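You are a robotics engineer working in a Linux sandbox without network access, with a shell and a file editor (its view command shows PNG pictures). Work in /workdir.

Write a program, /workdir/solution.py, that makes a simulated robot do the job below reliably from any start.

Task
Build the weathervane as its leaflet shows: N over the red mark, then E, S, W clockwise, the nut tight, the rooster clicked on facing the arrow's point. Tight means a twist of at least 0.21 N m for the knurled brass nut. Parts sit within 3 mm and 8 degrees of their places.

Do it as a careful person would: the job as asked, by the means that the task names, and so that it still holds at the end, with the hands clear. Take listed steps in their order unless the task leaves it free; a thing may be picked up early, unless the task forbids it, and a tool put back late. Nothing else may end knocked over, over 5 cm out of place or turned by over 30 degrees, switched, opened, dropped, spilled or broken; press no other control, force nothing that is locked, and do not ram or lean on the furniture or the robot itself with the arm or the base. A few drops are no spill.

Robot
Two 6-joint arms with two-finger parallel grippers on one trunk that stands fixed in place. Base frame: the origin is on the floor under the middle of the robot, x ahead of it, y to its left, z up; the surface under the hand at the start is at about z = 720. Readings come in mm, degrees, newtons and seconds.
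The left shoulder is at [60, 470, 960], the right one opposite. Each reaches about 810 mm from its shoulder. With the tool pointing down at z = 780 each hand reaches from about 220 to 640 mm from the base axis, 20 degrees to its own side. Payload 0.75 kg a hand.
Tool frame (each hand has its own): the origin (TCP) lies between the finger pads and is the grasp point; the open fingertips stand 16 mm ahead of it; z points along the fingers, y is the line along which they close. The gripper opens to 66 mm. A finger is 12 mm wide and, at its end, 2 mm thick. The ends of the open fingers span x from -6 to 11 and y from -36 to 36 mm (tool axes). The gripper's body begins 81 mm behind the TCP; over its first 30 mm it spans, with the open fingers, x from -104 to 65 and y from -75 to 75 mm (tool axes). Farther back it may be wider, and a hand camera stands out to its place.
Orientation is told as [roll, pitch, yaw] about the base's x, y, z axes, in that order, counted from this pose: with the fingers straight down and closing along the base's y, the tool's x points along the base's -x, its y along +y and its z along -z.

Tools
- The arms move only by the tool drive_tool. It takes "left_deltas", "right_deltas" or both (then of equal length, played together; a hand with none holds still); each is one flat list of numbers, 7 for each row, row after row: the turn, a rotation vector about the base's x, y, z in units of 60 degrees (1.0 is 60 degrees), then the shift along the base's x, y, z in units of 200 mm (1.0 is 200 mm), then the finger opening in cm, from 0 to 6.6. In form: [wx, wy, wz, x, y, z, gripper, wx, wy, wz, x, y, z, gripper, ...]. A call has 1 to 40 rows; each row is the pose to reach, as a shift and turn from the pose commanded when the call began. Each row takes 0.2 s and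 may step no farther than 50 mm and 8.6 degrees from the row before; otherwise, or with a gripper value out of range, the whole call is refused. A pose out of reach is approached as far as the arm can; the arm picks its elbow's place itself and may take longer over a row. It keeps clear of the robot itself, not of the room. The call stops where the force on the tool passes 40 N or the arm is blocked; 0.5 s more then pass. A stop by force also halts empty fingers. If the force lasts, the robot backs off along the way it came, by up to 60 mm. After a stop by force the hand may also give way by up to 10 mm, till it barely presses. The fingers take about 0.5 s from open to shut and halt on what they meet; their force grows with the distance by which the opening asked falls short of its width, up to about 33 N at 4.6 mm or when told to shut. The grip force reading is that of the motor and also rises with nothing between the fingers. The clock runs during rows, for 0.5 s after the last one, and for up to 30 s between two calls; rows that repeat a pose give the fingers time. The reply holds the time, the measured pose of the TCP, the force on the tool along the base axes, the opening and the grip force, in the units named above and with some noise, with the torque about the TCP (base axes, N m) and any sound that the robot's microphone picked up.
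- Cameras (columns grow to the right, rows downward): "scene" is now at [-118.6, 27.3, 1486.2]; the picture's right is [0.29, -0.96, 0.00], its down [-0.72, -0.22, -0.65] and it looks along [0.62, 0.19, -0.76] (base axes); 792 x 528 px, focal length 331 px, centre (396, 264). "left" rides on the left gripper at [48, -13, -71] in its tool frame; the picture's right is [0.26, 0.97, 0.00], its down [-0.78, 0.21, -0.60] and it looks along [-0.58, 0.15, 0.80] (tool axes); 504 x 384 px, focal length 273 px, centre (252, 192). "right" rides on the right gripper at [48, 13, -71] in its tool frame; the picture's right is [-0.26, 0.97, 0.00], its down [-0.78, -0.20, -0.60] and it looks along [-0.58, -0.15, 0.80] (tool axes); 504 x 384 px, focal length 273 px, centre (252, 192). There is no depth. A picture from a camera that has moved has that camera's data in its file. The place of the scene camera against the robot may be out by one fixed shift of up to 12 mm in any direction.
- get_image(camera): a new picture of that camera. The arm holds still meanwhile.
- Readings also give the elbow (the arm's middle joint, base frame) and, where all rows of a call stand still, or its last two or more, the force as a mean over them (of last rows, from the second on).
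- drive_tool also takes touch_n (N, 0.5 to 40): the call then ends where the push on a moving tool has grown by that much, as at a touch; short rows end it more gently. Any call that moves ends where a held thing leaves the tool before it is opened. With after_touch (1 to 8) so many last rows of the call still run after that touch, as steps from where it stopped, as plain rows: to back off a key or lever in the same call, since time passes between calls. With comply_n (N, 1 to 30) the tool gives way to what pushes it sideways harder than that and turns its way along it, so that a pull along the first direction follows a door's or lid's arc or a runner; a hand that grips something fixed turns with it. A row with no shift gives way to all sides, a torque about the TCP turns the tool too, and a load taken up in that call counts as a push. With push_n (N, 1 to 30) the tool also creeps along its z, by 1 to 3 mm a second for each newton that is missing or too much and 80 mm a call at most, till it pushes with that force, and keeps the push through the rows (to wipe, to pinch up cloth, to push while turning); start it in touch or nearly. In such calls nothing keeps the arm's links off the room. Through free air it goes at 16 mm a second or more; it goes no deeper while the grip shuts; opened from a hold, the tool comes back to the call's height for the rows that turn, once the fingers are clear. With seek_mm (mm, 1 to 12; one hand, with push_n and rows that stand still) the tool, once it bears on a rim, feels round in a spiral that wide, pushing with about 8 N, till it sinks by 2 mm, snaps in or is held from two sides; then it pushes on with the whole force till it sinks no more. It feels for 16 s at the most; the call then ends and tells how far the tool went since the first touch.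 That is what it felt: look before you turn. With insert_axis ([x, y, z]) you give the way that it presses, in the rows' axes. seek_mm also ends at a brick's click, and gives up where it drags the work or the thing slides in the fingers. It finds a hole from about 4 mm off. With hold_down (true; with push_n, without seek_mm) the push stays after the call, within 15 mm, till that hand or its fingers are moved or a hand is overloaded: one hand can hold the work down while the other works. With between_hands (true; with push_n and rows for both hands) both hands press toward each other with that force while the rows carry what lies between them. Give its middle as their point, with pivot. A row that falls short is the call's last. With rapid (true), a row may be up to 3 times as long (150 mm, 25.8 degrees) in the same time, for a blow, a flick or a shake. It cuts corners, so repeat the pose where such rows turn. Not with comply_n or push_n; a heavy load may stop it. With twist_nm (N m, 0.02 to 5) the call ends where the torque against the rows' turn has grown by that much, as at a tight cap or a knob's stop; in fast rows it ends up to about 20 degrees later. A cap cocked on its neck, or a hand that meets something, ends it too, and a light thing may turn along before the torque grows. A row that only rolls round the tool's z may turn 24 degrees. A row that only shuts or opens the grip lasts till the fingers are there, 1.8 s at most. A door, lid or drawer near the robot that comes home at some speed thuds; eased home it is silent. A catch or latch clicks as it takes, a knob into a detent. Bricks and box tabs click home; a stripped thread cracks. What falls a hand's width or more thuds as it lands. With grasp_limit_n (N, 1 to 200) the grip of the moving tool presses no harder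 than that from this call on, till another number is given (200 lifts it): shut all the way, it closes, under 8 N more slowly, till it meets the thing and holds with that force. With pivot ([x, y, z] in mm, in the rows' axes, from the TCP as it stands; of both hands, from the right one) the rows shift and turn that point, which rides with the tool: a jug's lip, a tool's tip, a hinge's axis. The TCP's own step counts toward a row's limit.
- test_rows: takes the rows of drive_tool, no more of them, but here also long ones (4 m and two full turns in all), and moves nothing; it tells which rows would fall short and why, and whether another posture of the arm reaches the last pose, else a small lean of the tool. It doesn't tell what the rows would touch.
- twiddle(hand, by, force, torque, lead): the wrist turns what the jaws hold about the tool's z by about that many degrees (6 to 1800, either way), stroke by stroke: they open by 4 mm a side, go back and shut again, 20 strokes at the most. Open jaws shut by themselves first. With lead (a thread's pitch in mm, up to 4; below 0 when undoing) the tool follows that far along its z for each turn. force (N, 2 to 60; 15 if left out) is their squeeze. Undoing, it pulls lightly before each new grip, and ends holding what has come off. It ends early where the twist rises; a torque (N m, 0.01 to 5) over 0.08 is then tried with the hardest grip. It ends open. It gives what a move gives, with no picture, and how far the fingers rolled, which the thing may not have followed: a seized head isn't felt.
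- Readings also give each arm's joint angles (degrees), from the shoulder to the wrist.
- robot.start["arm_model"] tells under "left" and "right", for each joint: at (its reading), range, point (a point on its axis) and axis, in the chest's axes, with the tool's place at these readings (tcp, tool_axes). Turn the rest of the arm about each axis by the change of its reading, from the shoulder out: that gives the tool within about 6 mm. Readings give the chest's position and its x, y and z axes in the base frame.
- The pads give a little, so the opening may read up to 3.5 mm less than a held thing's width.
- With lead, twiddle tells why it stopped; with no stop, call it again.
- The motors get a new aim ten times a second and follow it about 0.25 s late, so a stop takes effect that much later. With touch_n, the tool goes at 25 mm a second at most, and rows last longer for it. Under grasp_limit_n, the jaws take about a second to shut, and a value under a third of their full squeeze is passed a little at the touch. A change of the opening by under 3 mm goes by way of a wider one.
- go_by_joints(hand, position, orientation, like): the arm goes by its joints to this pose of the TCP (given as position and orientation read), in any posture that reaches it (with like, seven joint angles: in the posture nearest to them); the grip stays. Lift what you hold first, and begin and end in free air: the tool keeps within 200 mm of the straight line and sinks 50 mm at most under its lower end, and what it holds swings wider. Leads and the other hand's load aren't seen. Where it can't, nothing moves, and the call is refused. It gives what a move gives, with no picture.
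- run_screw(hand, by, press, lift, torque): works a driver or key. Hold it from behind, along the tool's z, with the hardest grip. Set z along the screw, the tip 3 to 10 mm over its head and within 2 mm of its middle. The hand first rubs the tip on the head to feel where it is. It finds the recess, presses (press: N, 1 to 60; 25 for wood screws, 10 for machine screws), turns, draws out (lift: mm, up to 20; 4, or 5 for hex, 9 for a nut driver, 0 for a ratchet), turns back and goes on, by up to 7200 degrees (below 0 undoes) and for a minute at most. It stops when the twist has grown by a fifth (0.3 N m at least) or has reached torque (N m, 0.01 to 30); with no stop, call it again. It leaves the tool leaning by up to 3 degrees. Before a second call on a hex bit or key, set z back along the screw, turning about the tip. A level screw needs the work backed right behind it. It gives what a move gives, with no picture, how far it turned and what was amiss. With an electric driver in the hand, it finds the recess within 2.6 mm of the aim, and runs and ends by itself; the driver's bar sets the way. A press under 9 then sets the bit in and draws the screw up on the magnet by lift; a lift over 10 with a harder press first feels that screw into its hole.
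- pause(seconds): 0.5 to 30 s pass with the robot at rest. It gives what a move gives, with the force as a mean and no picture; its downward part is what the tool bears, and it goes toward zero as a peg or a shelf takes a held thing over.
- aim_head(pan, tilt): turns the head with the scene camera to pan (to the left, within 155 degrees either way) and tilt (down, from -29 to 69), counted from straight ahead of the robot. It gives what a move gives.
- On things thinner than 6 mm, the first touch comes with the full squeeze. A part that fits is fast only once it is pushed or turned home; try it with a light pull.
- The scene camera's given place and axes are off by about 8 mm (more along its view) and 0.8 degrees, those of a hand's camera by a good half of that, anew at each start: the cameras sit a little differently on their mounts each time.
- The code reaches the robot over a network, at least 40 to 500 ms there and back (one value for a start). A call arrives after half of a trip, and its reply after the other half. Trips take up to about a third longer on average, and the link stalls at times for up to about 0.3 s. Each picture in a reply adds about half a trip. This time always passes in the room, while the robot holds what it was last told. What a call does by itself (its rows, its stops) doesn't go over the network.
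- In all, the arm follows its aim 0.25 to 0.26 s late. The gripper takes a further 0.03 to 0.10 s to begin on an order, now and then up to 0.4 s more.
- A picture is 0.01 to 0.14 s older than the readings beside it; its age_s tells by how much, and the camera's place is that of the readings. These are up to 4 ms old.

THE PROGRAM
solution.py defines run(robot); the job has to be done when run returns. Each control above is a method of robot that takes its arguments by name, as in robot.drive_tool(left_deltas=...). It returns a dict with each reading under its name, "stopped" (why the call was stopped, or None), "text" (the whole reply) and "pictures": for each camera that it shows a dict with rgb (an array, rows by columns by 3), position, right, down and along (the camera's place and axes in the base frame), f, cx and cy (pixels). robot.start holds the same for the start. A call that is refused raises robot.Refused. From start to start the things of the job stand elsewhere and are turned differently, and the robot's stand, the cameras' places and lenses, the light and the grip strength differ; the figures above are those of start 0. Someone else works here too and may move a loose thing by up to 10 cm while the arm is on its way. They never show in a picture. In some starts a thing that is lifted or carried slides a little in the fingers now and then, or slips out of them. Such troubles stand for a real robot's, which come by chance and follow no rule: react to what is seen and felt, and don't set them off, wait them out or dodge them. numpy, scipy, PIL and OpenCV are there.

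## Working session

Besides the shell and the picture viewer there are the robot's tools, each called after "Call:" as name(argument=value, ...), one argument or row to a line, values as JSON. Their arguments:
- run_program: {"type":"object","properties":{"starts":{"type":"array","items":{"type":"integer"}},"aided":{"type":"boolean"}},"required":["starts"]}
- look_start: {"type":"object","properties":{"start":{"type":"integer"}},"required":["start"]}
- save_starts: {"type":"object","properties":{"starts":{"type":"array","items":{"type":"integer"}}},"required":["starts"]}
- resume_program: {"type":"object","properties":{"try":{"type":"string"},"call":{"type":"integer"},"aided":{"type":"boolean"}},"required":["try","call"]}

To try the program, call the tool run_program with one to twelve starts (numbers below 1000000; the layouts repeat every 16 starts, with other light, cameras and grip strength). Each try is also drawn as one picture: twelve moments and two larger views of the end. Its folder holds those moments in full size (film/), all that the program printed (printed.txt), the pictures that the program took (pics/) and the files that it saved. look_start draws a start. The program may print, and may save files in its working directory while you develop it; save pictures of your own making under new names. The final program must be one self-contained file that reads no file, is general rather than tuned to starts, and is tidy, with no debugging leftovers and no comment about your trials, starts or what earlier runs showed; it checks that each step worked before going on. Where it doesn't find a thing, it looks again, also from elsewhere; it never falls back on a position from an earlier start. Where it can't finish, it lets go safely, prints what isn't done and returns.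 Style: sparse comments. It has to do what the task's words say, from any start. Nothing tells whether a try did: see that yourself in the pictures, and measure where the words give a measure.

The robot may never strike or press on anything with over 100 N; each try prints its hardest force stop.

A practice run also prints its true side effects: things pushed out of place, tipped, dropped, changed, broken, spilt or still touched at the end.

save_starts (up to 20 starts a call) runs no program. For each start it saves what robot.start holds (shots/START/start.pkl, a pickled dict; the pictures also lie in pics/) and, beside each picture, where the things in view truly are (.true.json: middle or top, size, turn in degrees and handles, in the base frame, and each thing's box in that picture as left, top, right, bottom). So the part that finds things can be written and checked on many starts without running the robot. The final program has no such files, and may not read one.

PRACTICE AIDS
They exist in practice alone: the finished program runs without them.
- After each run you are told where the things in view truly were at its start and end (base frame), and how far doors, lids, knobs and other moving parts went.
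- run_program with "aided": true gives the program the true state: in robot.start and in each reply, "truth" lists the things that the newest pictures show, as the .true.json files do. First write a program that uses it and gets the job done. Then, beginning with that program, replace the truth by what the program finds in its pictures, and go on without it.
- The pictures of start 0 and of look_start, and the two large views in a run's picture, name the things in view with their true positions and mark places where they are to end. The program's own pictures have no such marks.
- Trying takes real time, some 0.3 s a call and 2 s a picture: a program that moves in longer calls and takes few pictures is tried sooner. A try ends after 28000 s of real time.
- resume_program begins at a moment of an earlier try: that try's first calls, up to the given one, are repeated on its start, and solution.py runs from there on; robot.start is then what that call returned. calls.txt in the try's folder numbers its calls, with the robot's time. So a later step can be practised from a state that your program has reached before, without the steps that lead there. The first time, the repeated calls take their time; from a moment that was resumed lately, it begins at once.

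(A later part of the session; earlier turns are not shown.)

```bash
cd /workdir; cat dev/p8_find.py
```

```text
# ---------------------------------------------------------------- finding the parts

SEARCH = ("cross", "cupola", "roof", "rooster", "arrow", "large ball", "small ball", "nut")
STANDING, TUMBLED, PROPPED = range(3)
DISTANT = ((2, 5), (2, 3), (1, 2), (1, 1.5))
CLOSE_UPS = ((-35, 60), (35, 55), (0, 80), (-10, 45), (60, 70), (-60, 70))
TOUR = (((0, 70), 40, 40, 240), ((-180, 100), 0, 70, 290), ((-170, -90), -40, 80, 290), ((0, 70), -50, 65, 230), ((140, 30), 0, 50, 330))
DIRECTIONS = np.array([apply(rz(137.508 * k) @ ry(math.degrees(math.acos(1 - (k + 0.5) / 150))), UP) for k in range(300)], np.float32)
RIM = np.concatenate([np.linspace(a, b, 8)[1:-1] for a, b in zip(rect(2, 2, 0), np.roll(rect(2, 2, 0), 1, 0))])
PAINT = {SHAPES["board"]: (RIM * (279, 149, 0), RIM * (261, 131, 0) + (0, 0, BOARD_TOP), 0.05),
         UNMARKED: (RIM * (85, 85, 0), RIM * (45, 45, 0) + (0, 0, 20), 0.03)}


@cache
def sketches(shape):
    """For each direction of sight, evenly spread points and tangents of the edges that show."""
    rows = []
    for direction in DIRECTIONS:
        i, contour = shape.outline(shape.middle + (250 + 2 * shape.radius) * direction)
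        length = np.cumsum(np.linalg.norm(np.cross(shape.along[i], direction), axis=1) * np.where(contour, 1, 0.6))
        i = i[np.searchsorted(length, (np.arange(120) + 0.5) / 120 * length[-1])]
        rows.append([shape.points[i], shape.along[i]])
    return np.array(rows, np.float32)


def rate(shape, poses, shots, reach, every=1):
    """How well the shape's edges agree with all the shots, for many poses at once."""
    sketch, total, seen = sketches(shape)[:, :, ::every], np.zeros(len(poses)), np.full(len(poses), 0.45)
    for shot in shots:
        view, local = shot.view, (inv(shot.camera) @ poses).astype(np.float32)
        middles = local[:, :3, :3] @ shape.middle.astype(np.float32) + local[:, :3, 3]
        k = np.flatnonzero((middles[:, 2] > 60) & view.holds(view.project(middles), -0.7 * shape.radius))
        turns = local[k, :3, :3]
        lines = sketch[((middles[k, None] @ turns)[:, 0] @ DIRECTIONS.T).argmin(1)]
        (x, y, z), (dx, dy, dz) = (turns[:, None] @ lines.swapaxes(2, 3)).transpose(1, 2, 0, 3)
        depth = np.maximum(z + local[k, 2, 3:], 1)
        x, y = (x + local[k, 0, 3:]) / depth, (y + local[k, 1, 3:]) / depth
        bins = (np.arctan2(dx - x * dz, y * dz - dy) * (BINS / np.pi) + (BINS + 0.5)).astype(np.int32) % BINS
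        u, v = (np.clip(c * view.f + float(middle + 0.5), 0, size - 1).astype(np.int32)
                for c, middle, size in zip((x, y), view.centre, view.size.tolist()))
        pixels = v * view.size[0] + u
        free, weight = shot.free.take(pixels), np.minimum(shot.range / middles[k, 2], 1.2) ** 2
        total[k] += weight * (view.response(reach).take(bins * shot.free.size + pixels) * free).mean(1) / 120
        seen[k] += weight * free.mean(1)
    return total / seen + paint(shape, poses, shots)


def leaders(poses, values, count, distance, angle):
    """The indices of the best poses that differ from each other."""
    values, picks = values.copy(), []
    for _ in range(count):
        picks.append(values.argmax())
        best = poses[picks[-1]]
        near = np.linalg.norm(poses[:, :3, 3] - best[:3, 3], axis=1) < distance
        values[near & ((poses[:, :3, :3] * best[:3, :3]).sum((1, 2)) >= 1 + 2 * math.cos(angle * DEG) - 1e-6)] = -9
    return picks


def climb(shape, poses, shots, stages, tilts=0):
    """Moves each pose about at random to where it agrees best; stages are (reach, mm). Tilts may vary where told."""
    rng = np.random.default_rng(0)
    freedom = np.ones((len(poses), 1, 6))
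    freedom[:, 0, 2:5] = np.reshape(tilts, (-1, 1))
    freedom[..., 3:] *= 1.5 / shape.radius
    for reach, size in stages:
        steps = rng.normal(size=(80, 6)) * np.linspace(0, 1.3 * size, 80)[:, None] * freedom
        cloud = np.repeat(poses[:, None], 80, 1)
        cloud[..., :3, :3] = Rotation.from_rotvec(steps[..., 3:].reshape(-1, 3)).as_matrix().reshape(-1, 80, 3, 3) @ cloud[..., :3, :3]
        cloud[..., :3, 3] += steps[..., :3] + (poses[:, None, :3, :3] - cloud[..., :3, :3]) @ shape.middle
        values = rate(shape, cloud.reshape(-1, 4, 4), shots, reach, 2 if reach > 2 else 1).reshape(len(poses), -1)
        poses = cloud[np.arange(len(poses)), values.argmax(1)]
    return poses, values.max(1)


def sweep(shape, spots, rests, shots, reach, count=24):
    """The best few of all the poses that have one of the attitudes on one of the spots."""
    found = []
    for rest in rests:
        poses = np.repeat(rest[None], len(spots), 0)
        poses[:, :3, 3] += spots
        poses = poses[np.argsort(-rate(shape, poses, shots, reach, 9))[:100 + len(poses) // 10]]
        values = rate(shape, poses, shots, reach, 2)
        found += [(poses[k], values[k]) for k in leaders(poses, values, max(4, count // len(rests)), 14, 180)]
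    poses, values = map(np.array, zip(*found))
    return poses[leaders(poses, values, count, 14, 20)]


def bearings(name, kind):
    """The attitudes to search for. A propped part leans on something or stands on an edge."""
    step = min(30 if SYMMETRY.get(name) is ROUND else 15, 700 / SHAPES[name].radius)
    if kind != PROPPED:
        return attitudes(name, TUMBLES[name] if kind == TUMBLED else (0,), step)
    tilts = (30, 60, -30, -60) if name in FLAT_HOLDS else (25, 65, 155)
    return attitudes(name, tilts, step) + attitudes(name, (90, -90, 180) if name in LETTERS else (), step, ry)


def grid(xs, ys, step, z):
    return np.array([(x, y, z) for x in np.arange(*xs, step) for y in np.arange(*ys, step)], float)


def redness(shot, poses, points):
    """How much redder than green the shot is at the points of each pose; NaN where it can't tell."""
    local = inv(shot.camera) @ poses
    pixels = shot.view.project(points @ local[:, :3, :3].swapaxes(1, 2) + local[:, None, :3, 3])
    u, v = np.moveaxis(np.clip(pixels.round(), 0, shot.view.size - 1).astype(int), -1, 0)
    red, green, _ = np.moveaxis(shot.view.rgb[v, u] + 10.0, -1, 0)
    return np.where(shot.free[v, u], (red - green) / (red + green), np.nan)


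def paint(shape, poses, shots):
    """How well the colours agree: a grey board on a reddish table, a green base on the board."""
    if shape not in PAINT:
        return 0
    redder, greener, most = PAINT[shape]
    steps = [np.nan_to_num(redness(shot, poses, redder) - redness(shot, poses, greener)) for shot in shots]
    return 0.4 * np.clip(np.array(steps) / most, -1, 1).mean((0, 2))


class Shot:
    """A picture (of a hand, or else of the head) with the arms' postures at the time."""

    def __init__(self, rig, arm=None):
        self.arm, self.range = arm, 280.0 if arm else 1000.0
        self.view = rig.snap(arm) if arm else View(rig.robot.get_image(camera="scene")["pictures"]["scene"])
        self.postures = [(other.q, other.opening) for other in rig.arms]
        self.settle(rig)

    def settle(self, rig, parts=True):
        """Notes where the camera was by all that is known now, and which pixels show nothing known."""
        self.camera = self.arm.camera.pose() if self.arm else self.view.told
        self.covers = rig.covers(self.camera)
        self.free = np.zeros(self.view.size[::-1], np.uint8)
        self.free[3:-3, 3:-3] = 1
        self.hide(TRUNK_PLATE.solids, np.eye(4))
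        for shape, pose in (solid for arm in rig.arms for solid in arm.solids()):
            self.hide(shape.solids, pose)
        self.open = cv2.erode(self.free, np.ones((21, 21), np.uint8))
        for part in rig.known() * parts:
            self.hide(part.shape.solids[part.name == "board":], part.pose())

    def shows(self, points):
        """Which of the points lie near enough and clear of the hands."""
        local = apply(inv(self.camera), points)
        u, v = np.clip(self.view.project(local).round(), 0, self.view.size - 1).astype(int).T
        return (local[:, 2] > 60) & (np.linalg.norm(local, axis=1) < 480) & (self.open[v, u] > 0)

    def hide(self, solids, pose):
        for solid in solids:
            corners = apply(inv(self.camera) @ pose, solid.reshape(-1, 3))
            ahead, behind = corners[corners[:, 2] > 10], corners[corners[:, 2] <= 10]
            cuts = [a + (b - a) * (a[2] - 10) / (a[2] - b[2]) for a in ahead for b in behind]
            if len(ahead):
                hull = cv2.convexHull(self.view.project(np.array([*ahead, *cuts])).round().astype(np.int32))
                cv2.fillConvexPoly(self.free, hull, 0)
                cv2.polylines(self.free, [hull], True, 0, 4)


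class Finder:
    def __init__(self, rig):
        self.rig, self.parts, self.shots = rig, rig.parts, []
        self.board, self.base = rig.parts["board"], rig.parts["base"]
        self.head, self.closer = None, cycle(CLOSE_UPS)

    def stand_on_board(self, part):
        local = inv(self.board.pose()) @ part.pose()
        self.rig.belief.expect(self.board, part, shift(*local[:2, 3], BOARD_TOP) @ rz(heading(local)), spread(50, 0.2, 0.1, 50))

    def visit(self, arm, target, bearing, dip, distance):
        """Takes a picture of a point from a direction that is counted from the arm's own."""
        x, y, _ = target - arm.origin[:3, 3]
        wanted = apply(rz(math.degrees(math.atan2(y, x)) + bearing * arm.sign) @ ry(dip), (1, 0, 0))
        with suppress(Trouble):
            self.rig.park(self.rig.other(arm))
        if self.rig.face(arm, target[None], (distance, distance + 50, distance + 100), lambda sights: 12 * (1 - sights @ wanted), but=[self.base]):
            self.shots.append(Shot(self.rig, arm))

    def nearer_arm(self, point):
        return min(self.rig.arms, key=lambda arm: np.linalg.norm(point - arm.origin[:3, 3]))

    def inspect(self, point, distance=210):
        for _ in range(2):
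            self.visit(self.nearer_arm(point), point, *next(self.closer), distance)

    def tour(self):
        for arm in self.rig.arms:
            for (x, y), *direction in TOUR:
                self.visit(arm, apply(self.board.pose(), (x * arm.sign, y, 30)), *direction)

    def fill_gaps(self):
        """Looks at the places that fewer than two shots show."""
        spots = self.spots(step=30, margin=-25) + (0, 0, 10)
        spots = spots[spots[:, 0] > TRUNK_PLATE.high[0] + 50]
        near = np.linalg.norm(spots[:, None] - spots, axis=2) < 100
        tries = np.zeros(len(spots))
        for _ in range(5):
            seen = np.sum([shot.shows(spots) for shot in self.shots], 0)
            gaps = near @ (np.maximum(2 - seen, 0) * (tries < 2))
            if gaps.max() > 7:
                spot = spots[gaps.argmax()]
                self.visit(self.nearer_arm(spot), spot, *next(self.closer), 290)
                tries += near[gaps.argmax()]

    def replay(self, shots):
        """Yields the shots, each time with the arms set as they stood then."""
        now = [(arm.q, arm.opening) for arm in self.rig.arms]
        for shot in [*shots, None]:
            for arm, (q, opening) in zip(self.rig.arms, shot.postures if shot else now):
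                arm.joints.read(q)
                arm.tool.fade(0.0, FLEX)
                arm.tool.local, arm.opening = np.eye(4), opening
            if shot:
                yield shot

    def refresh(self):
        for shot in self.replay(self.shots):
            shot.settle(self.rig)

    def refine(self, part, least=SURE):
        for shot in self.replay(self.shots):
            self.rig.fit(shot.arm.camera, shot.view, part, least, 0.3)

    def overview(self, spots):
        """The head's picture, and the poses in it that look most like the base with its stack."""
        for arm in self.rig.arms:
            self.rig.park(arm)
        shot = Shot(self.rig)
        shot.settle(self.rig, False)
        return shot, sweep(assembly(self.rig.stack()), spots, [rz(yaw) for yaw in range(0, 90, 7)], [shot], 2)

    def spot_base(self):
        for pan, tilt in ((0, 52), (25, 55), (-20, 55), (10, 62)):
            shot, poses = self.overview(grid((250, 700), (-300, 400), 7, TABLE + BOARD_TOP))
            poses, values = climb(UNMARKED, poses, [shot], DISTANT)
            if values.max() > 0.5:
                return shot, poses[values.argmax()]
            self.rig.call("aim_head", pan=pan, tilt=tilt)
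        raise Trouble("the base is nowhere to be seen")

    def find_board(self, shots, middle, reach, yaws):
        """Finds the board, which lies under the base with its long side toward the robot."""
        base = self.base.pose()
        spots = grid((-reach, reach), (-reach, reach), min(9, reach / 8), base[2, 3] - BOARD_TOP) + (*middle[:2], 0)
        poses = sweep(self.board.shape, spots, [rz(yaw) for yaw in yaws], shots, 4, 40)
        poses, values = climb(self.board.shape, poses, shots, ((4, 5), (4, 3), (2, 2), (2, 1)))
        self.board.set(self.base, inv(base) @ poses[values.argmax()], spread(3, 0.3, 0.2, 0.8))
        self.board.attach(None)

    def surest_first(self, shots, fit):
        """Takes in the best fits first, as they guide the others; returns the shots that gave one."""
        left = list(shots)
        for least, share in ((0.7, 0.7), (0.66, 0.6), (0.62, 0.5), (0.56, 0.3)):
            for shot in self.replay(left):
                found = fit(shot.arm.camera, shot.view, least=least, share=share)
                if found and found.score > least:
                    left.remove(shot)
        return [shot for shot in shots if shot not in left]

    def calibrate(self, shots):
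        """Learns the errors of arms and cameras from the fingers and the base."""
        for shot in self.replay(shots):
            self.rig.fit_fingers(shot.arm, shot.view)
        return self.surest_first(shots, partial(self.rig.fit, part=self.base, shape=UNMARKED))

    def relocate(self):
        """Fits the base and the board anew in the shots, as either may have slid."""
        self.base.loosen(spread(4, 0, 0, 5))
        self.board.loosen(spread(5, 0, 0, 1.2))
        self.surest_first(self.shots, self.rig.fit_vane)
        self.refine(self.base, 0.5)
        for shot in self.replay(self.shots):
            self.rig.fit(shot.arm.camera, shot.view, self.board, 0.5, doubt=spread(12, 0, 0, 3))
        if not self.rig.stack():
            self.find_mark()
        self.refresh()

    def glance(self):
        """Looks from both hands where the base and the board now are."""
        self.shots = []
        for arm in self.rig.arms:
            self.visit(arm, apply(self.base.pose(), (0, 0, 20)), 0, 60, 330)
        self.relocate()
        self.shots = []

    def find_mark(self):
        """Turns the base's model by quarters so that its mark lies where the shots show red."""
        self.base.known = False
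        self.refresh()
        poses = np.array([self.base.pose() @ rz(turn) for turn in QUARTERS])
        red = np.array([redness(shot, poses, rect(14, 5, 20, 0, -39)).mean(1) for shot in self.shots])
        red = np.nansum(red - red.mean(1, keepdims=True), 0)
        self.base.set(self.board, inv(self.board.pose()) @ poses[red.argmax()], spread(1, 0.2, 0.1, 0.5))
        self.base.attach(None)

    def overhang(self, points):
        """How far points lie outside the board's edge."""
        return (np.abs(apply(inv(self.board.pose()), points)[..., :2]) - (270, 140)).max(-1)

    def spots(self, step=6, margin=0, ramp=18):
        """Points on the board, on the base's slab and on the table around them."""
        spots = apply(self.board.pose(), grid((-330 - margin, 345 + margin), (-190 - margin, 280 + margin), step, 0))
        spots[:, 2] += np.interp(self.overhang(spots), (0, ramp), (BOARD_TOP, 0))
        spots[:, 2] += 20 * (np.abs(apply(inv(self.base.pose()), spots)[:, :2]).max(1) < 57)
        return spots

    def judge(self, part, pose, shots=None):
        """The share of the part's edges that the shots show if it stands about so, and their length."""
        found = length = 0.0
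        for shot in shots or self.shots:
            covers = [cover for cover in shot.covers if cover[0] is not part.shape]
            fit = measure(shot.view, part.shape, inv(shot.camera) @ pose, spread(0.8, 0.8, 1, 1.5), covers)
            if fit:
                found, length = found + fit.score * fit.trace.length, length + fit.trace.length
        return found / (length + 120), length

    def perches(self, name):
        """Poses in which a part stands in a holder, or on its seat or on the way down to it."""
        poses = list(holder_poses(self.board.pose())) * (name in LETTERS)
        if name in ORDER and all(self.parts[other].built for other in needs(name)):
            turns = range(0, 360, 6) if name in ("arrow", "rooster") else (0,) if SYMMETRY.get(name) is ROUND else range(0, 360, 15)
            goal = seat(name, self.rig.scene())
            poses += [raised(goal, height) @ rz(turn) for height in np.arange(0, gates(name)[0] + 2, 3) for turn in turns]
        return np.array(poses)

    def unlikely(self, part, pose):
        """Whether the part would be sunk into the ground, or be a letter that stands on its tab with nothing to hold it."""
        corners = apply(pose, part.shape.corners)
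        heights = apply(inv(self.board.pose()), corners)[:, 2] - BOARD_TOP * (self.overhang(corners) < -3)
        stands = part.name in LETTERS and lean(pose) < 45
        return heights.min() < -5 or stands and min(apart(pose, perch)[0] for perch in self.perches(part.name)) > 10

    def sharpen(self, part, poses, tilts):
        """The poses, each moved to where it agrees best, with their scores; none may lie within another part."""
        poses, _ = climb(part.shape, poses, self.shots, ((2, 3), (2, 2), (2, 1.4), (2, 1), (1, 0.7)), tilts)
        others = [self.parts[name] for name in ORDER if self.parts[name].known and not self.parts[name].built]

        def taken(pose):
            return any(other.shape.contains(apply(inv(other.pose()) @ pose, part.shape.middles), 2).mean() > 0.3 for other in others)

        return [(0.0 if taken(pose) else self.judge(part, pose)[0] - 0.12 * self.unlikely(part, pose), pose) for pose in poses]

    def candidates(self, part, spots, kind):
        """The likeliest poses of one kind for a part on one of the spots."""
        shape, shots, perches = part.shape, self.shots, self.perches(part.name)
        held = part.name in LETTERS and kind == STANDING and not part.lost
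        poses = np.zeros((0, 4, 4)) if held else sweep(shape, spots, bearings(part.name, kind), shots, 4, 40 if kind == PROPPED else 20)
        tilts = (kind != STANDING) | part.lost | (np.abs(self.overhang(poses[:, :3, 3])) < shape.radius)
        if len(perches) and kind == STANDING:
            poses = np.r_[poses, perches[leaders(perches, rate(shape, perches, shots, 2, 2), 4, 5, 20)]]
            tilts = np.r_[tilts, [0.4] * 4]
        poses, values = climb(shape, poses, shots, ((4, 4), (4, 3), (2, 3), (2, 2)), tilts)
        picks = leaders(poses, values, 7, 8, 40 if SYMMETRY.get(part.name) is ROUND else 15)
        return self.sharpen(part, poses[picks], np.maximum(tilts[picks], 0.15))

    def levelled(self, part, pose):
        """If the part rests about flat on the board or the table: its exact pose there and its doubt, else None."""
        middle, local = apply(pose, part.shape.middle), inv(self.board.pose()) @ pose
        over = self.overhang(middle)
        for tilt in (0, 90, -90) if part.name in LETTERS else (0,):
            flat = rz(heading(local @ rx(-tilt))) @ rx(tilt)
            flat[:2, 3] = (apply(local, part.shape.middle) - apply(flat, part.shape.middle))[:2]
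            flat[2, 3] = BOARD_TOP * (over < 0) - apply(flat, part.shape.corners)[:, 2].min()
            distance, angle = apart(flat @ frame(part.shape.middle), local @ frame(part.shape.middle))
            if angle < 6 + 3 * bool(tilt) and distance < 4 and not -4 < over < part.shape.radius:
                return flat, adjoint(rx(-tilt)) @ spread(2, 0.4, 0.4, 3) @ adjoint(rx(-tilt)).T
        return None

    def by_louvres(self, pose):
        """The cupola is all but a cube, so its louvres have to tell which way the hole runs."""
        middle = frame(LOUVRED.middle)
        poses, values = climb(LOUVRED, pose @ middle @ np.array([rx(0), rx(90), ry(90)]) @ inv(middle), self.shots, ((2, 2), (1, 1)), 0.3)
        return poses[values.argmax()]

    def accept(self, part, pose):
        """Takes a find for true; what lies on the board slides with it."""
        if part.name == "cupola" and part.lost:
            pose = self.by_louvres(pose)
        if part.name in REVERSIBLE and pose[2, 2] < 0:
            pose = upturned(part.name, pose)
        flat = self.levelled(part, pose)
        part.set(*(self.board, *flat) if flat else (None, pose, spread(2, 2, 3, 3)))
        part.attach(self.board if self.overhang(pose[:3, 3]) < 0 and pose[2, 3] < TABLE + 60 else None)
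        self.refine(part)
        self.refresh()

    def find(self, part, rounds):
        """Searches the shots for a part, a lost one first near its last place, and takes close-ups of doubtful finds."""
        last, found, inspected = part.pose(), [], []

        def merit(find):
            score, pose = find
            distance, angle = apart(pose, last) if part.lost else (0, 0)
            return score - 0.04 * (lean(pose) > 30) - 0.06 * (distance > 300) + 0.04 * (part.lost and distance < 15 and angle < 30)

        if part.lost and last[2, 3] > TABLE + 100 and np.linalg.norm((last - self.base.pose())[:2, 3]) < 90:
            inspected.append(apply(last, part.shape.middle))
            self.inspect(inspected[0])
        for k in range(rounds):
            if k == 1 and part.lost:
                self.fill_gaps()
            found = self.sharpen(part, np.array([pose for _, pose in found[:5]]), 0.6) if found else []
            nearby = part.lost and k < 3
            for kind in (STANDING, TUMBLED, PROPPED)[:2 + nearby]:
                if max(map(merit, found), default=0) < (0.7 if nearby and part.name in LETTERS else 0.55 if k else CLEAR):
                    spots = self.spots(ramp=18 if kind == STANDING else 4)
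                    near = np.linalg.norm(spots[:, :2] - last[:2, 3], axis=1) < (110 if kind == PROPPED else 150)
                    found += self.candidates(part, spots[near] if nearby and near.any() else spots, kind)
            found.sort(key=merit, reverse=True)
            middles = [apply(pose, part.shape.middle) for _, pose in found]
            fresh = [middle for middle in middles if all(np.linalg.norm(middle - other) > 30 for other in inspected)]
            score, pose = found[0]
            looked = not fresh or fresh[0] is not middles[0]
            plain = part.name not in LETTERS and self.levelled(part, pose)
            if max(score, merit(found[0])) > (0.52 if looked else CLEAR if plain else 0.68) and merit(found[0]) > 0.47:
                return self.accept(part, pose)
            if k < rounds - 1:
                inspected.append(fresh[0] if fresh and k % 3 != 2 else middles[0])
                self.inspect(inspected[-1])

    def find_all(self, parts):
        """The plain finds come first, so that they can't be taken for the doubtful ones."""
        for rounds, part in product((1, 7)[len(parts) == 1:], parts):
            if not part.known:
                self.find(part, rounds)

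    def read_letters(self, shots):
        """Assigns letters to the holders as the shots show them; they are likelier to face the robot."""
        letters, poses = [self.parts[name] for name in LETTERS], holder_poses(np.eye(4))
        for letter in letters:
            letter.known = False
        self.refresh()
        scores = np.array([[self.judge(letter, self.board.pose() @ pose, shots)[0] for pose in poses] for letter in letters])
        scores = scores.reshape(4, 4, 2) + (0.02, 0)
        for i, k in zip(*linear_sum_assignment(-scores.max(2))):
            if scores[i, k].max() > 0.36:
                letters[i].set(self.board, poses[2 * k + scores[i, k].argmax()], spread(0.8, 0.3, 1.5, 2))
        self.refresh()

    def find_letters(self):
        """Reads the letters in the holders from the front."""
        middle, count = apply(self.board.pose(), (*np.mean(HOLDERS, 0), 42)), len(self.shots)
        arm = self.nearer_arm(middle)
        x, y, _ = middle - arm.origin[:3, 3]
        front = wrap(heading(self.board.pose()) + 90 - math.degrees(math.atan2(y, x))) * arm.sign
        for aside, turn in ((-35, 15), (35, -15), (0, 0)):
            self.visit(arm, middle + aside * self.board.pose()[:3, 0], front + turn, 40, 180)
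        self.read_letters(self.shots[count:] or self.shots)
        for name in LETTERS:
            if self.parts[name].known:
                self.refine(self.parts[name])

    def missing(self):
        return [self.parts[name] for name in (*SEARCH, *LETTERS) if not self.parts[name].known]

    def find_block(self):
        """A block behind the board, if it is there, has to be kept clear of."""
        spots = self.spots()
        score, pose = max(self.candidates(self.parts["block"], spots[self.overhang(spots) > 30], STANDING), key=lambda found: found[0])
        if score > 0.54:
            self.accept(self.parts["block"], pose)

    def survey(self):
        """Finds everything for the first time, and calibrates the arms on the way."""
        rig = self.rig
        for arm in rig.arms:
            arm.anchor()
            arm.swing([arm.home])
        overview, first = self.spot_base()
        self.base.set(None, first, spread(12, 0.3, 0.2, 3))
        overview.settle(rig)
        self.find_board([overview], first[:3, 3], 220, np.arange(-165, -14, 2.5))
        rig.searching = True
        for arm in rig.arms:
            self.visit(arm, apply(first, (0, 0, 20)), 0, 55, 300)
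        shots, self.board.known = self.calibrate(self.shots), False
        self.refresh()
        overview.camera = self.base.pose() @ inv(first) @ overview.camera
        self.find_board([overview, *shots], self.base.pose()[:3, 3], 220, np.arange(-165, -14, 2.5))
        self.tour()
        self.calibrate([shot for shot in self.shots if shot not in shots])
        board, self.board.known, self.base.known = self.board.pose(), False, False
        self.refresh()
        self.find_board(self.shots, board[:3, 3], 40, heading(board) + np.arange(-3, 3.1, 1))
        self.find_mark()
        self.refine(self.board)
        self.refine(self.base)
        self.head = self.base.pose() @ inv(first @ rz(90 * round(wrap(heading(self.base.pose()) - heading(first)) / 90)))
        self.refresh()
        self.fill_gaps()
        self.find_block()
        self.read_letters(self.shots)
        self.find_all([self.parts[name] for name in SEARCH])
        rig.searching = bool(self.missing())
        self.find_letters()
        self.shots = []

    def follow_base(self):
        """Checks by the head's picture whether the base has been moved."""
        before = self.base.pose()
        (x, y, z), reach = (inv(self.head) @ before)[:3, 3], 120 if self.rig.stack() else 210
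        shot, poses = self.overview(grid((x - reach, x + reach + 1), (y - reach, y + reach + 1), 6, z))
        poses, values = climb(assembly(self.rig.stack()), np.r_[poses, [inv(self.head) @ before]], [shot], DISTANT)
        best = self.head @ poses[values.argmax()]
        if values.max() > values[-1] + 0.1:
            turn = wrap(heading(best) - heading(before), 90)
            self.base.put(None, frame((*best[:2, 3], before[2, 3]), before[:3, :3]) @ rz(turn), spread(7, 0.3, 0.2, 3))

    def absent(self, part, least):
        """Whether the shots show the part's place well enough, and too few of its edges there."""
        score, length = self.judge(part, part.pose())
        return length > 60 and score < least * length / (length + 120)

    def gone(self, part):
        """Whether a part has left its place; where the shots leave a doubt, close-ups decide."""
        if not self.absent(part, 0.36 if part.built else 0.44):
            return False
        count = len(self.shots)
        if not self.absent(part, 0.2):
            self.inspect(apply(part.pose(), part.shape.middle))
        fits = [self.rig.fit(shot.arm.camera, shot.view, part, SURE, 0.3, spread(5, 1, 3, 5)) for shot in self.replay(self.shots[count:])]
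        return not any(fit and fit.score > SURE for fit in fits)

    def take_stock(self):
        """Looks over everything anew; parts that aren't where they were are searched for."""
        self.rig.searching, self.shots = True, []
        self.follow_base()
        self.tour()
        self.relocate()
        for part in [self.parts[name] for name in ORDER]:
            if part.known and not (part.built and part.name in STACK) and self.gone(part):
                part.lose()
        self.refresh()
        self.find_all(self.missing())
        for part in self.missing():
            raise Trouble("the %s is nowhere to be seen" % part.name)
        self.rig.searching, self.shots = False, []
```

```bash
cd /workdir; cat dev/p9_job.py; cat dev/pz_run.txt
```

```text
# ---------------------------------------------------------------- the job

# twists as read, with about 0.07 N m of the wrist's friction in them
TIGHT, FIRM = 0.3, 0.34
STROKE, PITCH = 140.0, 1.0
JOLT, WANDER, SWING = spread(0.7, 0.7, 1.0, 1.0), spread(4, 0, 0, 7), spread(0.7, 0.3, 2.5, 12)
UNDER = np.array([(0, 0, 3), (0, 0, 0), (0, 0, -5), (0, 0, -12)])


class Builder:
    def __init__(self, robot):
        self.rig = Rig(robot)
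        self.parts, self.finder = self.rig.parts, Finder(self.rig)
        self.base = self.parts["base"]
        self.tight = self.clicked = self.unsure = False
        self.strokes = self.tightenings = self.pointings = 0

    def host(self, name):
        return self.parts["cross" if name in LETTERS else "arrow" if name == "rooster" else "base"]

    def confirm(self, arm, part):
        """Looks at a part and its neighbours, and gives up those that don't stand where they should."""
        view, middle = self.rig.snap(arm), part.pose()[:3, 3]
        fit = self.rig.fit(arm.camera, view, part, doubt=spread(5, 2, 3, 6))
        gone = [part] if fit and fit.score < SURE and fit.trace.share > 0.25 else []
        for other in [self.parts[name] for name in ORDER]:
            if other is not part and not other.built and np.linalg.norm(other.pose()[:3, 3] - middle) < 150:
                fit = self.rig.fit(arm.camera, view, other, 0.55, 0.8)
                gone += [other] if fit and fit.score < 0.22 else []
        for other in gone:
            other.lose()
        if gone:
            raise Trouble("the %s isn't where it was" % gone[0].name)

    def take(self, part, plan):
        rig, arm = self.rig, plan.arm

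        def tool(back):
            return backed(part.pose() @ plan.grip, back)

        part.tried.append((arm, tool(0)))
        rig.park(rig.other(arm))
        arm.asked = plan.opening
        rig.travel(arm, arm.solve(tool(45)))
        self.confirm(arm, part)
        arm.slide(tool(14))
        arm.settle(tool(14), PAD, 1.2, 2.5, 3)
        arm.slide(tool(0), step=5)
        arm.settle(tool(0), PAD, 0.8, 0.9, 4)
        if apart(arm.tool.pose(), tool(0))[0] < 5.5:
            if part.name in LETTERS and lean(part.pose()) > 70:
                arm.slide(raised(tool(0), -2.5), step=1, free=False)
            arm.grip(0)
        if not -5 < arm.opening - plan.width < 2.5 or arm.opening < 1:
            self.back_off(arm, plan.opening)
            part.loosen(spread(3, 1, 3, 5))
            raise Trouble("the fingers didn't get the %s" % part.name)
        part.attach(arm.tool)
        part.loosen(spread(1, 0.7, 2, 3))
        arm.held, arm.gripped, arm.plan = part, arm.opening, plan

    def back_off(self, arm, opening):
        arm.grip(opening)
        tool = arm.tool.pose()
        if not arm.slide(backed(tool, 45), step=12):
            arm.slide(raised(tool, 30), step=12)

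    def let_go(self, plan, parent):
        arm, part = plan.arm, plan.arm.held
        arm.relax()
        part.attach(parent)
        arm.held = None
        part.loosen(spread(0.8, 1.5, 1.2, 3))
        self.back_off(arm, plan.opening)

    def shove(self, part, goal):
        """Slides or turns a part without lifting it, with a new grip wherever the arm runs out of room."""
        for _ in range(4):
            scene = self.rig.scene()
            distance, angle = apart(scene[part.name], goal)[0], abs(wrap(heading(goal) - heading(scene[part.name])))
            if distance < 12 and angle < (7 if part is self.base else 4):
                return
            if part is self.base and not can_haul(scene["base"], goal):
                raise Trouble("the base didn't follow the hand")
            plans = (shoving(self.rig, part.name, scene, pose) for pose in blend(scene[part.name], goal, 4)[::-1])
            plan = next(filter(None, plans), None)
            if plan is None:
                raise Trouble("no grip to move the %s with" % part.name)
            arm, aim, parent = plan.arm, plan.goal, part.parent
            self.take(part, plan)
            before, ease = part.pose(), 8 if part is self.base else 0
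            for _ in range(4):
                arm.slide(*(raised(pose, ease) @ inv(part.local) for pose in haul(before, aim)), step=12, free=False)
                miss, turn = (plan.goal - part.pose())[:2, 3], wrap(heading(plan.goal) - heading(part.pose()))
                if np.hypot(*miss) < 5 and abs(turn) < 2:
                    break
                before, aim = aim, shift(*0.8 * miss, 0) @ aim @ rz(0.8 * turn)
            slipped = abs(arm.opening - arm.gripped) > 1
            self.let_go(plan, parent)
            if slipped:
                raise Trouble("the %s turned in the fingers" % part.name)
            if part is self.base:
                self.finder.stand_on_board(part)
                self.finder.glance()
            else:
                self.confirm(arm, part)

    def watch(self, worker, part, host, target, way):
        """Brings the other hand's camera to look across the direction that is known least."""
        pose, covariance = self.rig.belief.predict(host, part)
        doubt = (host.pose() @ pose)[:3, :2] @ np.linalg.eigh(covariance[:2, :2])[1][:, 1]
        observer = self.rig.other(worker)
        there = self.rig.face(observer, target + UNDER, (170, 220, 280, 350), lambda s: 4 * (s @ doubt) ** 2 + 3 * s[:, 2] ** 2,
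                              but=[host, part], others=[None, *way])
        return [observer, worker] if there else [worker]

    def play(self, part):
        """How a held part may have slid between the pads or turned about them."""
        pads = adjoint(inv(part.local) @ shift(*PAD))
        return pads @ np.diag(np.array([4, 0.5, 5, 2 * DEG, 9 * DEG, 2 * DEG]) ** 2) @ pads.T

    def compare(self, arms, part, host):
        """Measures the part against its host from each hand: the best scores of both, and the correction."""
        rig, best = self.rig, {part: 0, host: 0}
        views, before = [rig.snap(arm) for arm in arms], inv(host.pose()) @ part.pose()
        doubt = self.play(part) if any(arm.held is part for arm in rig.arms) else spread(2, 5, 4, 6)
        for arm, view in zip(arms, views):
            rig.fit_vane(arm.camera, view, doubt=WANDER)
        for arm, view in zip(arms, views):
            fits = [(host, rig.fit(arm.camera, view, host, 0.48, doubt=SWING if host.name == "arrow" else None)),
                    (part, rig.fit(arm.camera, view, part, doubt=doubt))]
            if host is self.base:
                fits.append((host, rig.fit(arm.camera, view, host, 0.48, shape=ROD)))
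            for thing, fit in fits:
                best[thing] = max(best[thing], fit.score if fit else 0)
        return best[part], best[host], np.linalg.norm((inv(host.pose()) @ part.pose() - before)[:2, 3])

    def line_up(self, arm, watchers, host, goal):
        """Holds the part at the goal (in the host's frame), looking and correcting until both agree."""
        part = arm.held
        for k in range(5):
            part.loosen(0.1 * JOLT)
            *scores, change = self.compare(watchers, part, host)
            seen = scores[0] > 0.45, scores[1] > 0.5
            if k and all(seen) and change < 0.8:
                return
            part.loosen(0 if seen[0] else spread(3, 3, 5, 5))
            (self.base if host.name == "cross" else host).loosen(0 if seen[1] else spread(3, 0, 0, 5))
            if all(seen):
                arm.slide(host.pose() @ raised(goal, 2) @ inv(part.local), step=5)
                arm.settle(host.pose() @ goal @ inv(part.local), part.local[:3, 3], 0.7, 4, 3)
        if not all(seen):
            raise Trouble("the %s can't be lined up" % part.name)

    def check_grip(self, plan, turns=(0,)):
        """Makes sure that the hand can bring the part to its goal, or to a turn of it, the way it now holds it."""
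        arm, part = plan.arm, plan.arm.held
        distance, angle = apart(inv(part.local), plan.grip)
        rise = gates(part.name)[0] + 12 - (NUT_LOOSE - STACK["nut"]) * (part.name == "nut")
        if distance > 4 or angle > 6 or np.isnan(arm.solve(raised(plan.goal, rise) @ inv(part.local))).any():
            plan.goal = adapted(self.rig, plan, rise, turns)
            if plan.goal is None:
                raise Trouble("the %s has shifted too far in the fingers" % part.name)

    def thread(self, arm, host, goal, heights):
        """Lowers the held part through each gate to the goal; tells whether it came to bear there."""
        part = arm.held

        def at(height):
            return host.pose() @ raised(goal, height) @ inv(part.local)

        def over():
            return (inv(host.pose()) @ part.pose() - goal)[2, 3]

        for gate in heights:
            if over() > gate - 3:
                arm.slide(at(gate + 4), step=4, free=False)
                arm.settle(at(gate + 3.5), part.local[:3, 3], 0.4, 3, 3)
                arm.slide(at(gate - 7), step=2, free=False)
            if over() > gate - 3:
                arm.press(4, seek_mm=3)
                self.base.loosen(spread(1.5, 0, 0, 1.5))
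            if over() > gate - 3:
                return False
        for depth in (3, 7):
            arm.slide(at(-depth), step=6 if over() > 15 else 2, free=False)
            if over() < 1.5 and part.name not in LETTERS:
                return True
        return abs(over()) < 4.5

    def insert(self, plan, host, heights):
        """Carries the held part over its seat, threads it on and lets go; tells whether it shows there."""
        rig, arm, part = self.rig, plan.arm, plan.arm.held
        goal = inv(host.pose()) @ plan.goal

        def at(height):
            return host.pose() @ raised(goal, height) @ inv(part.local)

        hovers = arm.solve([at(heights[0] + room) for room in (20, 16, 12)])
        rig.travel(arm, hovers[np.isfinite(hovers[:, 0]).argmax()])
        part.loosen(JOLT)
        self.compare([arm], part, host)
        way = [q for q in arm.solve([at(h) for h in np.linspace(0, heights[0], 3)]) if q[0] > LOW[0]]
        watchers = self.watch(arm, part, host, apply(plan.goal, (0, 0, heights[0])), way)
        for _ in range(3):
            self.line_up(arm, watchers, host, raised(goal, heights[0] + 8))
            if host.name != "board":
                self.check_grip(plan)
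            rig.heard = ""
            if self.thread(arm, host, goal, heights) and (part.name != "rooster" or self.click(arm)):
                self.let_go(plan, host)
                part.put(host, goal, spread(0.7, 0.6, 3, 6) if part.name == "arrow" else spread(0.5, 0.5, 1, 3))
                return self.compare(watchers, part, host)[0] > 0.36
            arm.slide(raised(arm.tool.pose(), (at(heights[0] + 12) - arm.tool.pose())[2, 3]), step=4)
            part.loosen(4 * JOLT)
            host.loosen(spread(1, 0.1, 0.1, 2))
        raise Trouble("the %s doesn't go on" % part.name)

    def click(self, arm):
        for force in (6, 12, 18):
            if not self.rig.heard:
                arm.press(force)
        self.clicked = bool(self.rig.heard)
        return self.clicked

    def set_down(self, plan):
        arm, part = plan.arm, plan.arm.held
        if part.name in LETTERS and lean(plan.goal) < 25:
            self.insert(plan, self.parts["board"], [TAB])
            return
        self.rig.travel(arm, arm.solve(raised(plan.goal, 30) @ inv(part.local)))
        part.loosen(JOLT)
        self.compare([arm], part, self.parts["board"])
        arm.slide(raised(plan.goal, 8) @ inv(part.local), step=5)
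        arm.settle(raised(plan.goal, 6) @ inv(part.local), part.local[:3, 3], 2, 3, 2)
        arm.slide(raised(plan.goal, -3) @ inv(part.local), step=2, free=False)
        self.let_go(plan, self.parts["board"])
        self.confirm(arm, part)

    def rise(self, arm, least):
        """Raises the held part clear of whatever it stands on or in."""
        local = inv(self.base.pose()) @ arm.held.pose()
        on_rod, low = np.hypot(*local[:2, 3]) < 10, apply(local, arm.held.shape.corners)[:, 2].min()
        arm.slide(raised(arm.tool.pose(), max(least, on_rod * (ROD_TOP + 20 - low))), step=6)

    def lift(self, part, plan):
        self.take(part, plan)
        self.clicked &= part.name != "rooster"
        self.rise(plan.arm, 30)
        self.rig.fit(plan.arm.camera, self.rig.snap(plan.arm), part, doubt=self.play(part))

    def carry(self, name, plan):
        """Sets a part elsewhere, if there is a plan; tells whether there was."""
        if plan:
            self.lift(self.parts[name], plan)
            self.set_down(plan)
        return bool(plan)

    def relay(self, name, site, flat=False):
        return self.carry(name, staging(self.rig, name, self.rig.scene(), site, flat))

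    def access(self, name):
        """A plan to mount a part, for which it or its neighbour may first have to be set elsewhere."""
        for k in range(5):
            plan, site = mounting(self.rig, name, self.rig.scene()), self.base.pose()
            if plan and (k or plan.cost < 12 or name in LETTERS):
                return plan
            if not (self.relay(name, site) or plan or self.relay(name, site, flat=True)):
                other = obstacle(self.rig, name, self.rig.scene())
                if not (other and self.relay(other, site) or k < 2 and self.carry(name, freeing(self.rig, name, self.rig.scene()))):
                    break
        raise Trouble("no grip brings the %s to its place" % name)

    def offset(self, name):
        """How far a part is from its seat: sideways and up (mm), and in its turn (degrees)."""
        scene = self.rig.scene()
        goals = alike(name, seat(name, scene))
        x, y, z = (inv(goals[0]) @ scene[name])[:3, 3]
        free = name == "arrow" or SYMMETRY.get(name) is ROUND
        return np.hypot(x, y), z, lean(scene[name]) if free else min(apart(goal, scene[name])[1] for goal in goals)

    def seated(self, name):
        """A part that is in at all slides home by its weight, so only a plain miss counts."""
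        aside, over, turn = self.offset(name)
        most = 7 if name in LETTERS else 4.5 + (NUT_LOOSE - STACK["nut"]) * (name == "nut")
        return aside < 7 and -7 < over < most and turn < 15 and (self.clicked or name != "rooster")

    def mount(self, name):
        part, host = self.parts[name], self.host(name)
        if not self.seated(name):
            plan = self.access(name)
            rest = (NUT_LOOSE - STACK["nut"]) * (name == "nut")
            plan.goal = raised(plan.goal, rest)
            self.lift(part, plan)
            self.check_grip(plan, range(0, 360, 5) if name == "arrow" else SYMMETRY.get(name, (0,)))
            if not self.insert(plan, host, [gate - rest for gate in gates(name)]) or not self.seated(name):
                part.lose()
                raise Trouble("the %s doesn't sit right" % name)
        if name in ("nut", "arrow", "rooster"):
            part.attach(host)
        else:
            goal = min(alike(name, seat(name, self.rig.scene())), key=lambda goal: apart(goal, part.pose())[1])
            part.put(host, inv(host.pose()) @ goal, spread(0.5, 0.2, 0.3, 1.5))
        part.built = True

    def mount_letter(self):
        names = [name for name in LETTERS if not self.parts[name].built]
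        self.mount(easiest_letter(self.rig, names, self.rig.scene())[1])

    def tighten(self):
        """Turns the nut down in strokes of the wrist, with the tool upright over the rod."""
        rig, base, nut = self.rig, self.base, self.parts["nut"]
        height = np.clip((inv(base.pose()) @ nut.pose())[2, 3], STACK["nut"], NUT_LOOSE)

        def posture(arm, over):
            q = arm.solve([over_nut(base.pose(), height + over, turn) for turn in ROUND])
            return np.r_[q[np.nan_to_num(np.abs(q[:, 5] + STROKE), nan=999).argmin(), :5], -STROKE]

        def look(arms):
            nut.put(base, shift(0, 0, height), spread(0.3, 0.7, 0.3, 15))
            base.loosen(spread(1, 0, 0, 1.5))
            self.compare(arms, nut, base)

        arm = min(rig.arms, key=lambda arm: strain(posture(arm, 22)))
        rig.park(rig.other(arm))
        arm.asked = 42
        rig.travel(arm, posture(arm, 22))
        look([arm])
        watchers = self.watch(arm, nut, base, apply(nut.pose(), (0, 0, 7)), [posture(arm, 0)])
        arm.slide(arm.frames(posture(arm, 12))[6], step=5)
        twists = []
        for _ in range(20):
            look(watchers)
            if not self.strokes and self.offset("nut")[1] < 0:
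                nut.put(base, upturned("nut", place("nut")), spread(0.5, 1, 1, 15))
                nut.built = False
                print("Setback: the nut is upside down and slid past its thread")
                return
            if np.abs(posture(arm, 0) - arm.q).max() > 4:
                arm.swing([posture(arm, 2)])
            tool = arm.frames(posture(arm, 0))[6]
            arm.settle(tool, (0, 0, PAD[2]), 0.5, 1.2, 5)
            if apart(arm.tool.pose(), tool)[0] > 4:
                arm.swing([posture(arm, 12)])
                continue
            arm.grip(0)
            if not 22.5 < arm.opening < 30:
                self.back_off(arm, 42)
                raise Trouble("the fingers didn't get the nut")
            turned, twist = self.stroke(arm)
            self.strokes += 1
            arm.relax()
            arm.grip(42)
            height = max(STACK["nut"], height - turned / 360 * PITCH)
            twists += [twist] if twist > 0.2 else []
            if twist > FIRM or len(twists) == 3:
                break
            arm.swing([np.r_[arm.q[:5], -STROKE]])
        arm.slide(raised(arm.tool.pose(), 22))
        look(watchers)
        self.tight = max(twists, default=0) > TIGHT and self.offset("nut")[1] < 3.5
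        self.tightenings += 1
        nut.put(base, place("nut") if self.tight else shift(0, 0, height), spread(0.3, 0.7, 0.3, 15))
        if not self.tight:
            raise Trouble("the nut isn't tight")

    def stroke(self, arm):
        """One turn of the wrist; where the twist rises, it goes on in small steps. Gives the turn and the twist read."""
        start, readings, twist = arm.q[5], [0.0], 0.0
        for _ in range(3):
            arm.follow([np.r_[arm.q[:5], roll] for roll in [*np.arange(arm.q[5] + 7, STROKE, 7), STROKE]], free=False, twist_nm=0.2)
            if "force" not in arm.stopped:
                break
        if "torque" in arm.stopped:
            posture = arm.q
            for roll in np.arange(posture[5] + 4, min(posture[5] + 35, HIGH[5]), 2.5):
                arm.follow([np.r_[posture[:5], roll]], free=False, hold=3)
                readings.append(arm.reply[arm.side + "_moment"][2])
                twist = max(twist, np.mean(readings[-2:]))
                if twist > FIRM + 0.02:
                    break
        return arm.q[5] - start, twist

    def prepare(self):
        """Slides the base to where the arms can work on it, after moving what would be in the way."""
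        site, relays = choose_site(self.rig, self.rig.scene())
        for name in relays:
            if not self.relay(name, site) and in_the_way(self.rig.scene(), site, name):
                raise Trouble("the %s stays in the base's way" % name)
        self.shove(self.base, site)

    def point_arrow(self):
        self.pointings += 1
        self.shove(self.parts["arrow"], seat("arrow", self.rig.scene()))

    def unload(self, arm):
        """Puts down whatever the hand holds; what is only being shoved is let go."""
        part = arm.held
        carried = not (part is self.base or part.built)
        try:
            if carried:
                self.rise(arm, 15)
                plan = putting_down(self.rig, arm, self.rig.scene())
                if plan:
                    self.set_down(plan)
        finally:
            if arm.held:
                if carried:
                    self.lower(arm)
                self.let_go(arm.plan, self.host(part.name) if part.built else None)

    def lower(self, arm):
        """The last resort: lowers the held part over a free spot, whichever way up it is."""
        part, scene = arm.held, self.rig.scene()
        poses, costs = free_poses("cupola" if part.shape.radius < 50 else "roof", without(scene, part.name), scene["base"])
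        corners = apply(part.pose(), part.shape.corners)
        tools = np.repeat(arm.tool.pose()[None], len(poses), 0)
        tools[:, :3, 3] += poses[:, :3, 3] - (*corners[:, :2].mean(0), corners[:, 2].min())
        costs = costs + awkward(arm, tools)
        if costs.min(initial=np.inf) < np.inf:
            with suppress(Trouble):
                self.rig.travel(arm, arm.solve(raised(tools[costs.argmin()], 30)))
                arm.slide(tools[costs.argmin()], step=4)

    def clear_hands(self):
        """Empties the hands and draws them back, upward first, as things may not be where they were."""
        for arm in self.rig.arms:
            with suppress(Trouble):
                if arm.held:
                    self.unload(arm)
                elif arm.asked == 0:
                    self.back_off(arm, arm.opening + 13)
        self.rig.searching = True
        for arm in self.rig.arms:
            try:
                self.rig.park(arm)
            except Trouble:
                self.rig.searching = False
                with suppress(Trouble):
                    self.back_off(arm, min(OPEN, arm.opening + 10))
                    self.rig.park(arm)

    def attempt(self, step, tries=6):
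        """Does a step; after any trouble, empties the hands, looks over everything and tries again."""
        for k in range(tries):
            try:
                if self.unsure or self.finder.missing():
                    self.clear_hands()
                    self.finder.take_stock()
                    self.unsure = False
                return step()
            except Exception as trouble:
                self.unsure = True
                print("Setback:", trouble)
                if k == tries - 1:
                    raise

    def review(self):
        """Looks at the finished vane from both sides, and takes back what doesn't sit right."""
        finder = self.finder
        for arm, (height, bearing) in product(self.rig.arms, ((230, -30), (170, 30))):
            finder.visit(arm, apply(self.base.pose(), (0, 0, height)), bearing, 30, 240)
        finder.relocate()
        self.parts["arrow"].loosen(0.2 * SWING)
        for name in ["cross", *LETTERS, "arrow", "rooster"]:
            finder.refine(self.parts[name], 0.5)
        finder.refresh()
        for name in ["rooster", "arrow", *LETTERS]:
            if finder.absent(self.parts[name], 0.33):
                self.parts[name].lose()
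        finder.shots = []

    def remaining(self):
        """What is still to do, in its order: words for it, and the step (None where there is no more to try)."""
        steps = [("the %s isn't on" % name, partial(self.mount, name)) for name in STACK if not self.parts[name].built]
        steps += [("the nut isn't known to be tight", self.tighten if self.tightenings < 2 else None)] * (not self.tight)
        steps += [("the %s isn't in its slot" % name, self.mount_letter) for name in LETTERS if not self.parts[name].built]
        if not self.parts["arrow"].built:
            steps += [("the arrow isn't on", partial(self.mount, "arrow"))]
        elif abs(wrap(heading(self.parts["arrow"].pose()) - heading(self.base.pose()))) > 5.5:
            steps += [("the arrow doesn't point west", self.point_arrow if self.pointings < 4 else None)]
        return steps + [("the rooster isn't on", partial(self.mount, "rooster"))] * (not self.parts["rooster"].built)

    def pending(self):
        return [step for _, step in self.remaining() if step]

    def next_step(self):
        for step in self.pending()[:1]:
            step()

    def steps(self):
        yield self.finder.survey
        yield self.prepare_if_possible
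        for _ in range(3):
            for _ in range(25):
                if self.pending():
                    yield partial(self.attempt, self.next_step)
            yield partial(self.attempt, self.review)
            if not self.pending():
                break

    def prepare_if_possible(self):
        with suppress(Exception):
            self.attempt(self.prepare, tries=4)


def run(robot):
    builder = Builder(robot)
    try:
        for step in builder.steps():
            step()
    except Exception as trouble:
        print("Giving up:", trouble)
    finally:
        builder.clear_hands()
    for words, _ in builder.remaining():
        print("Not done:", words)
```

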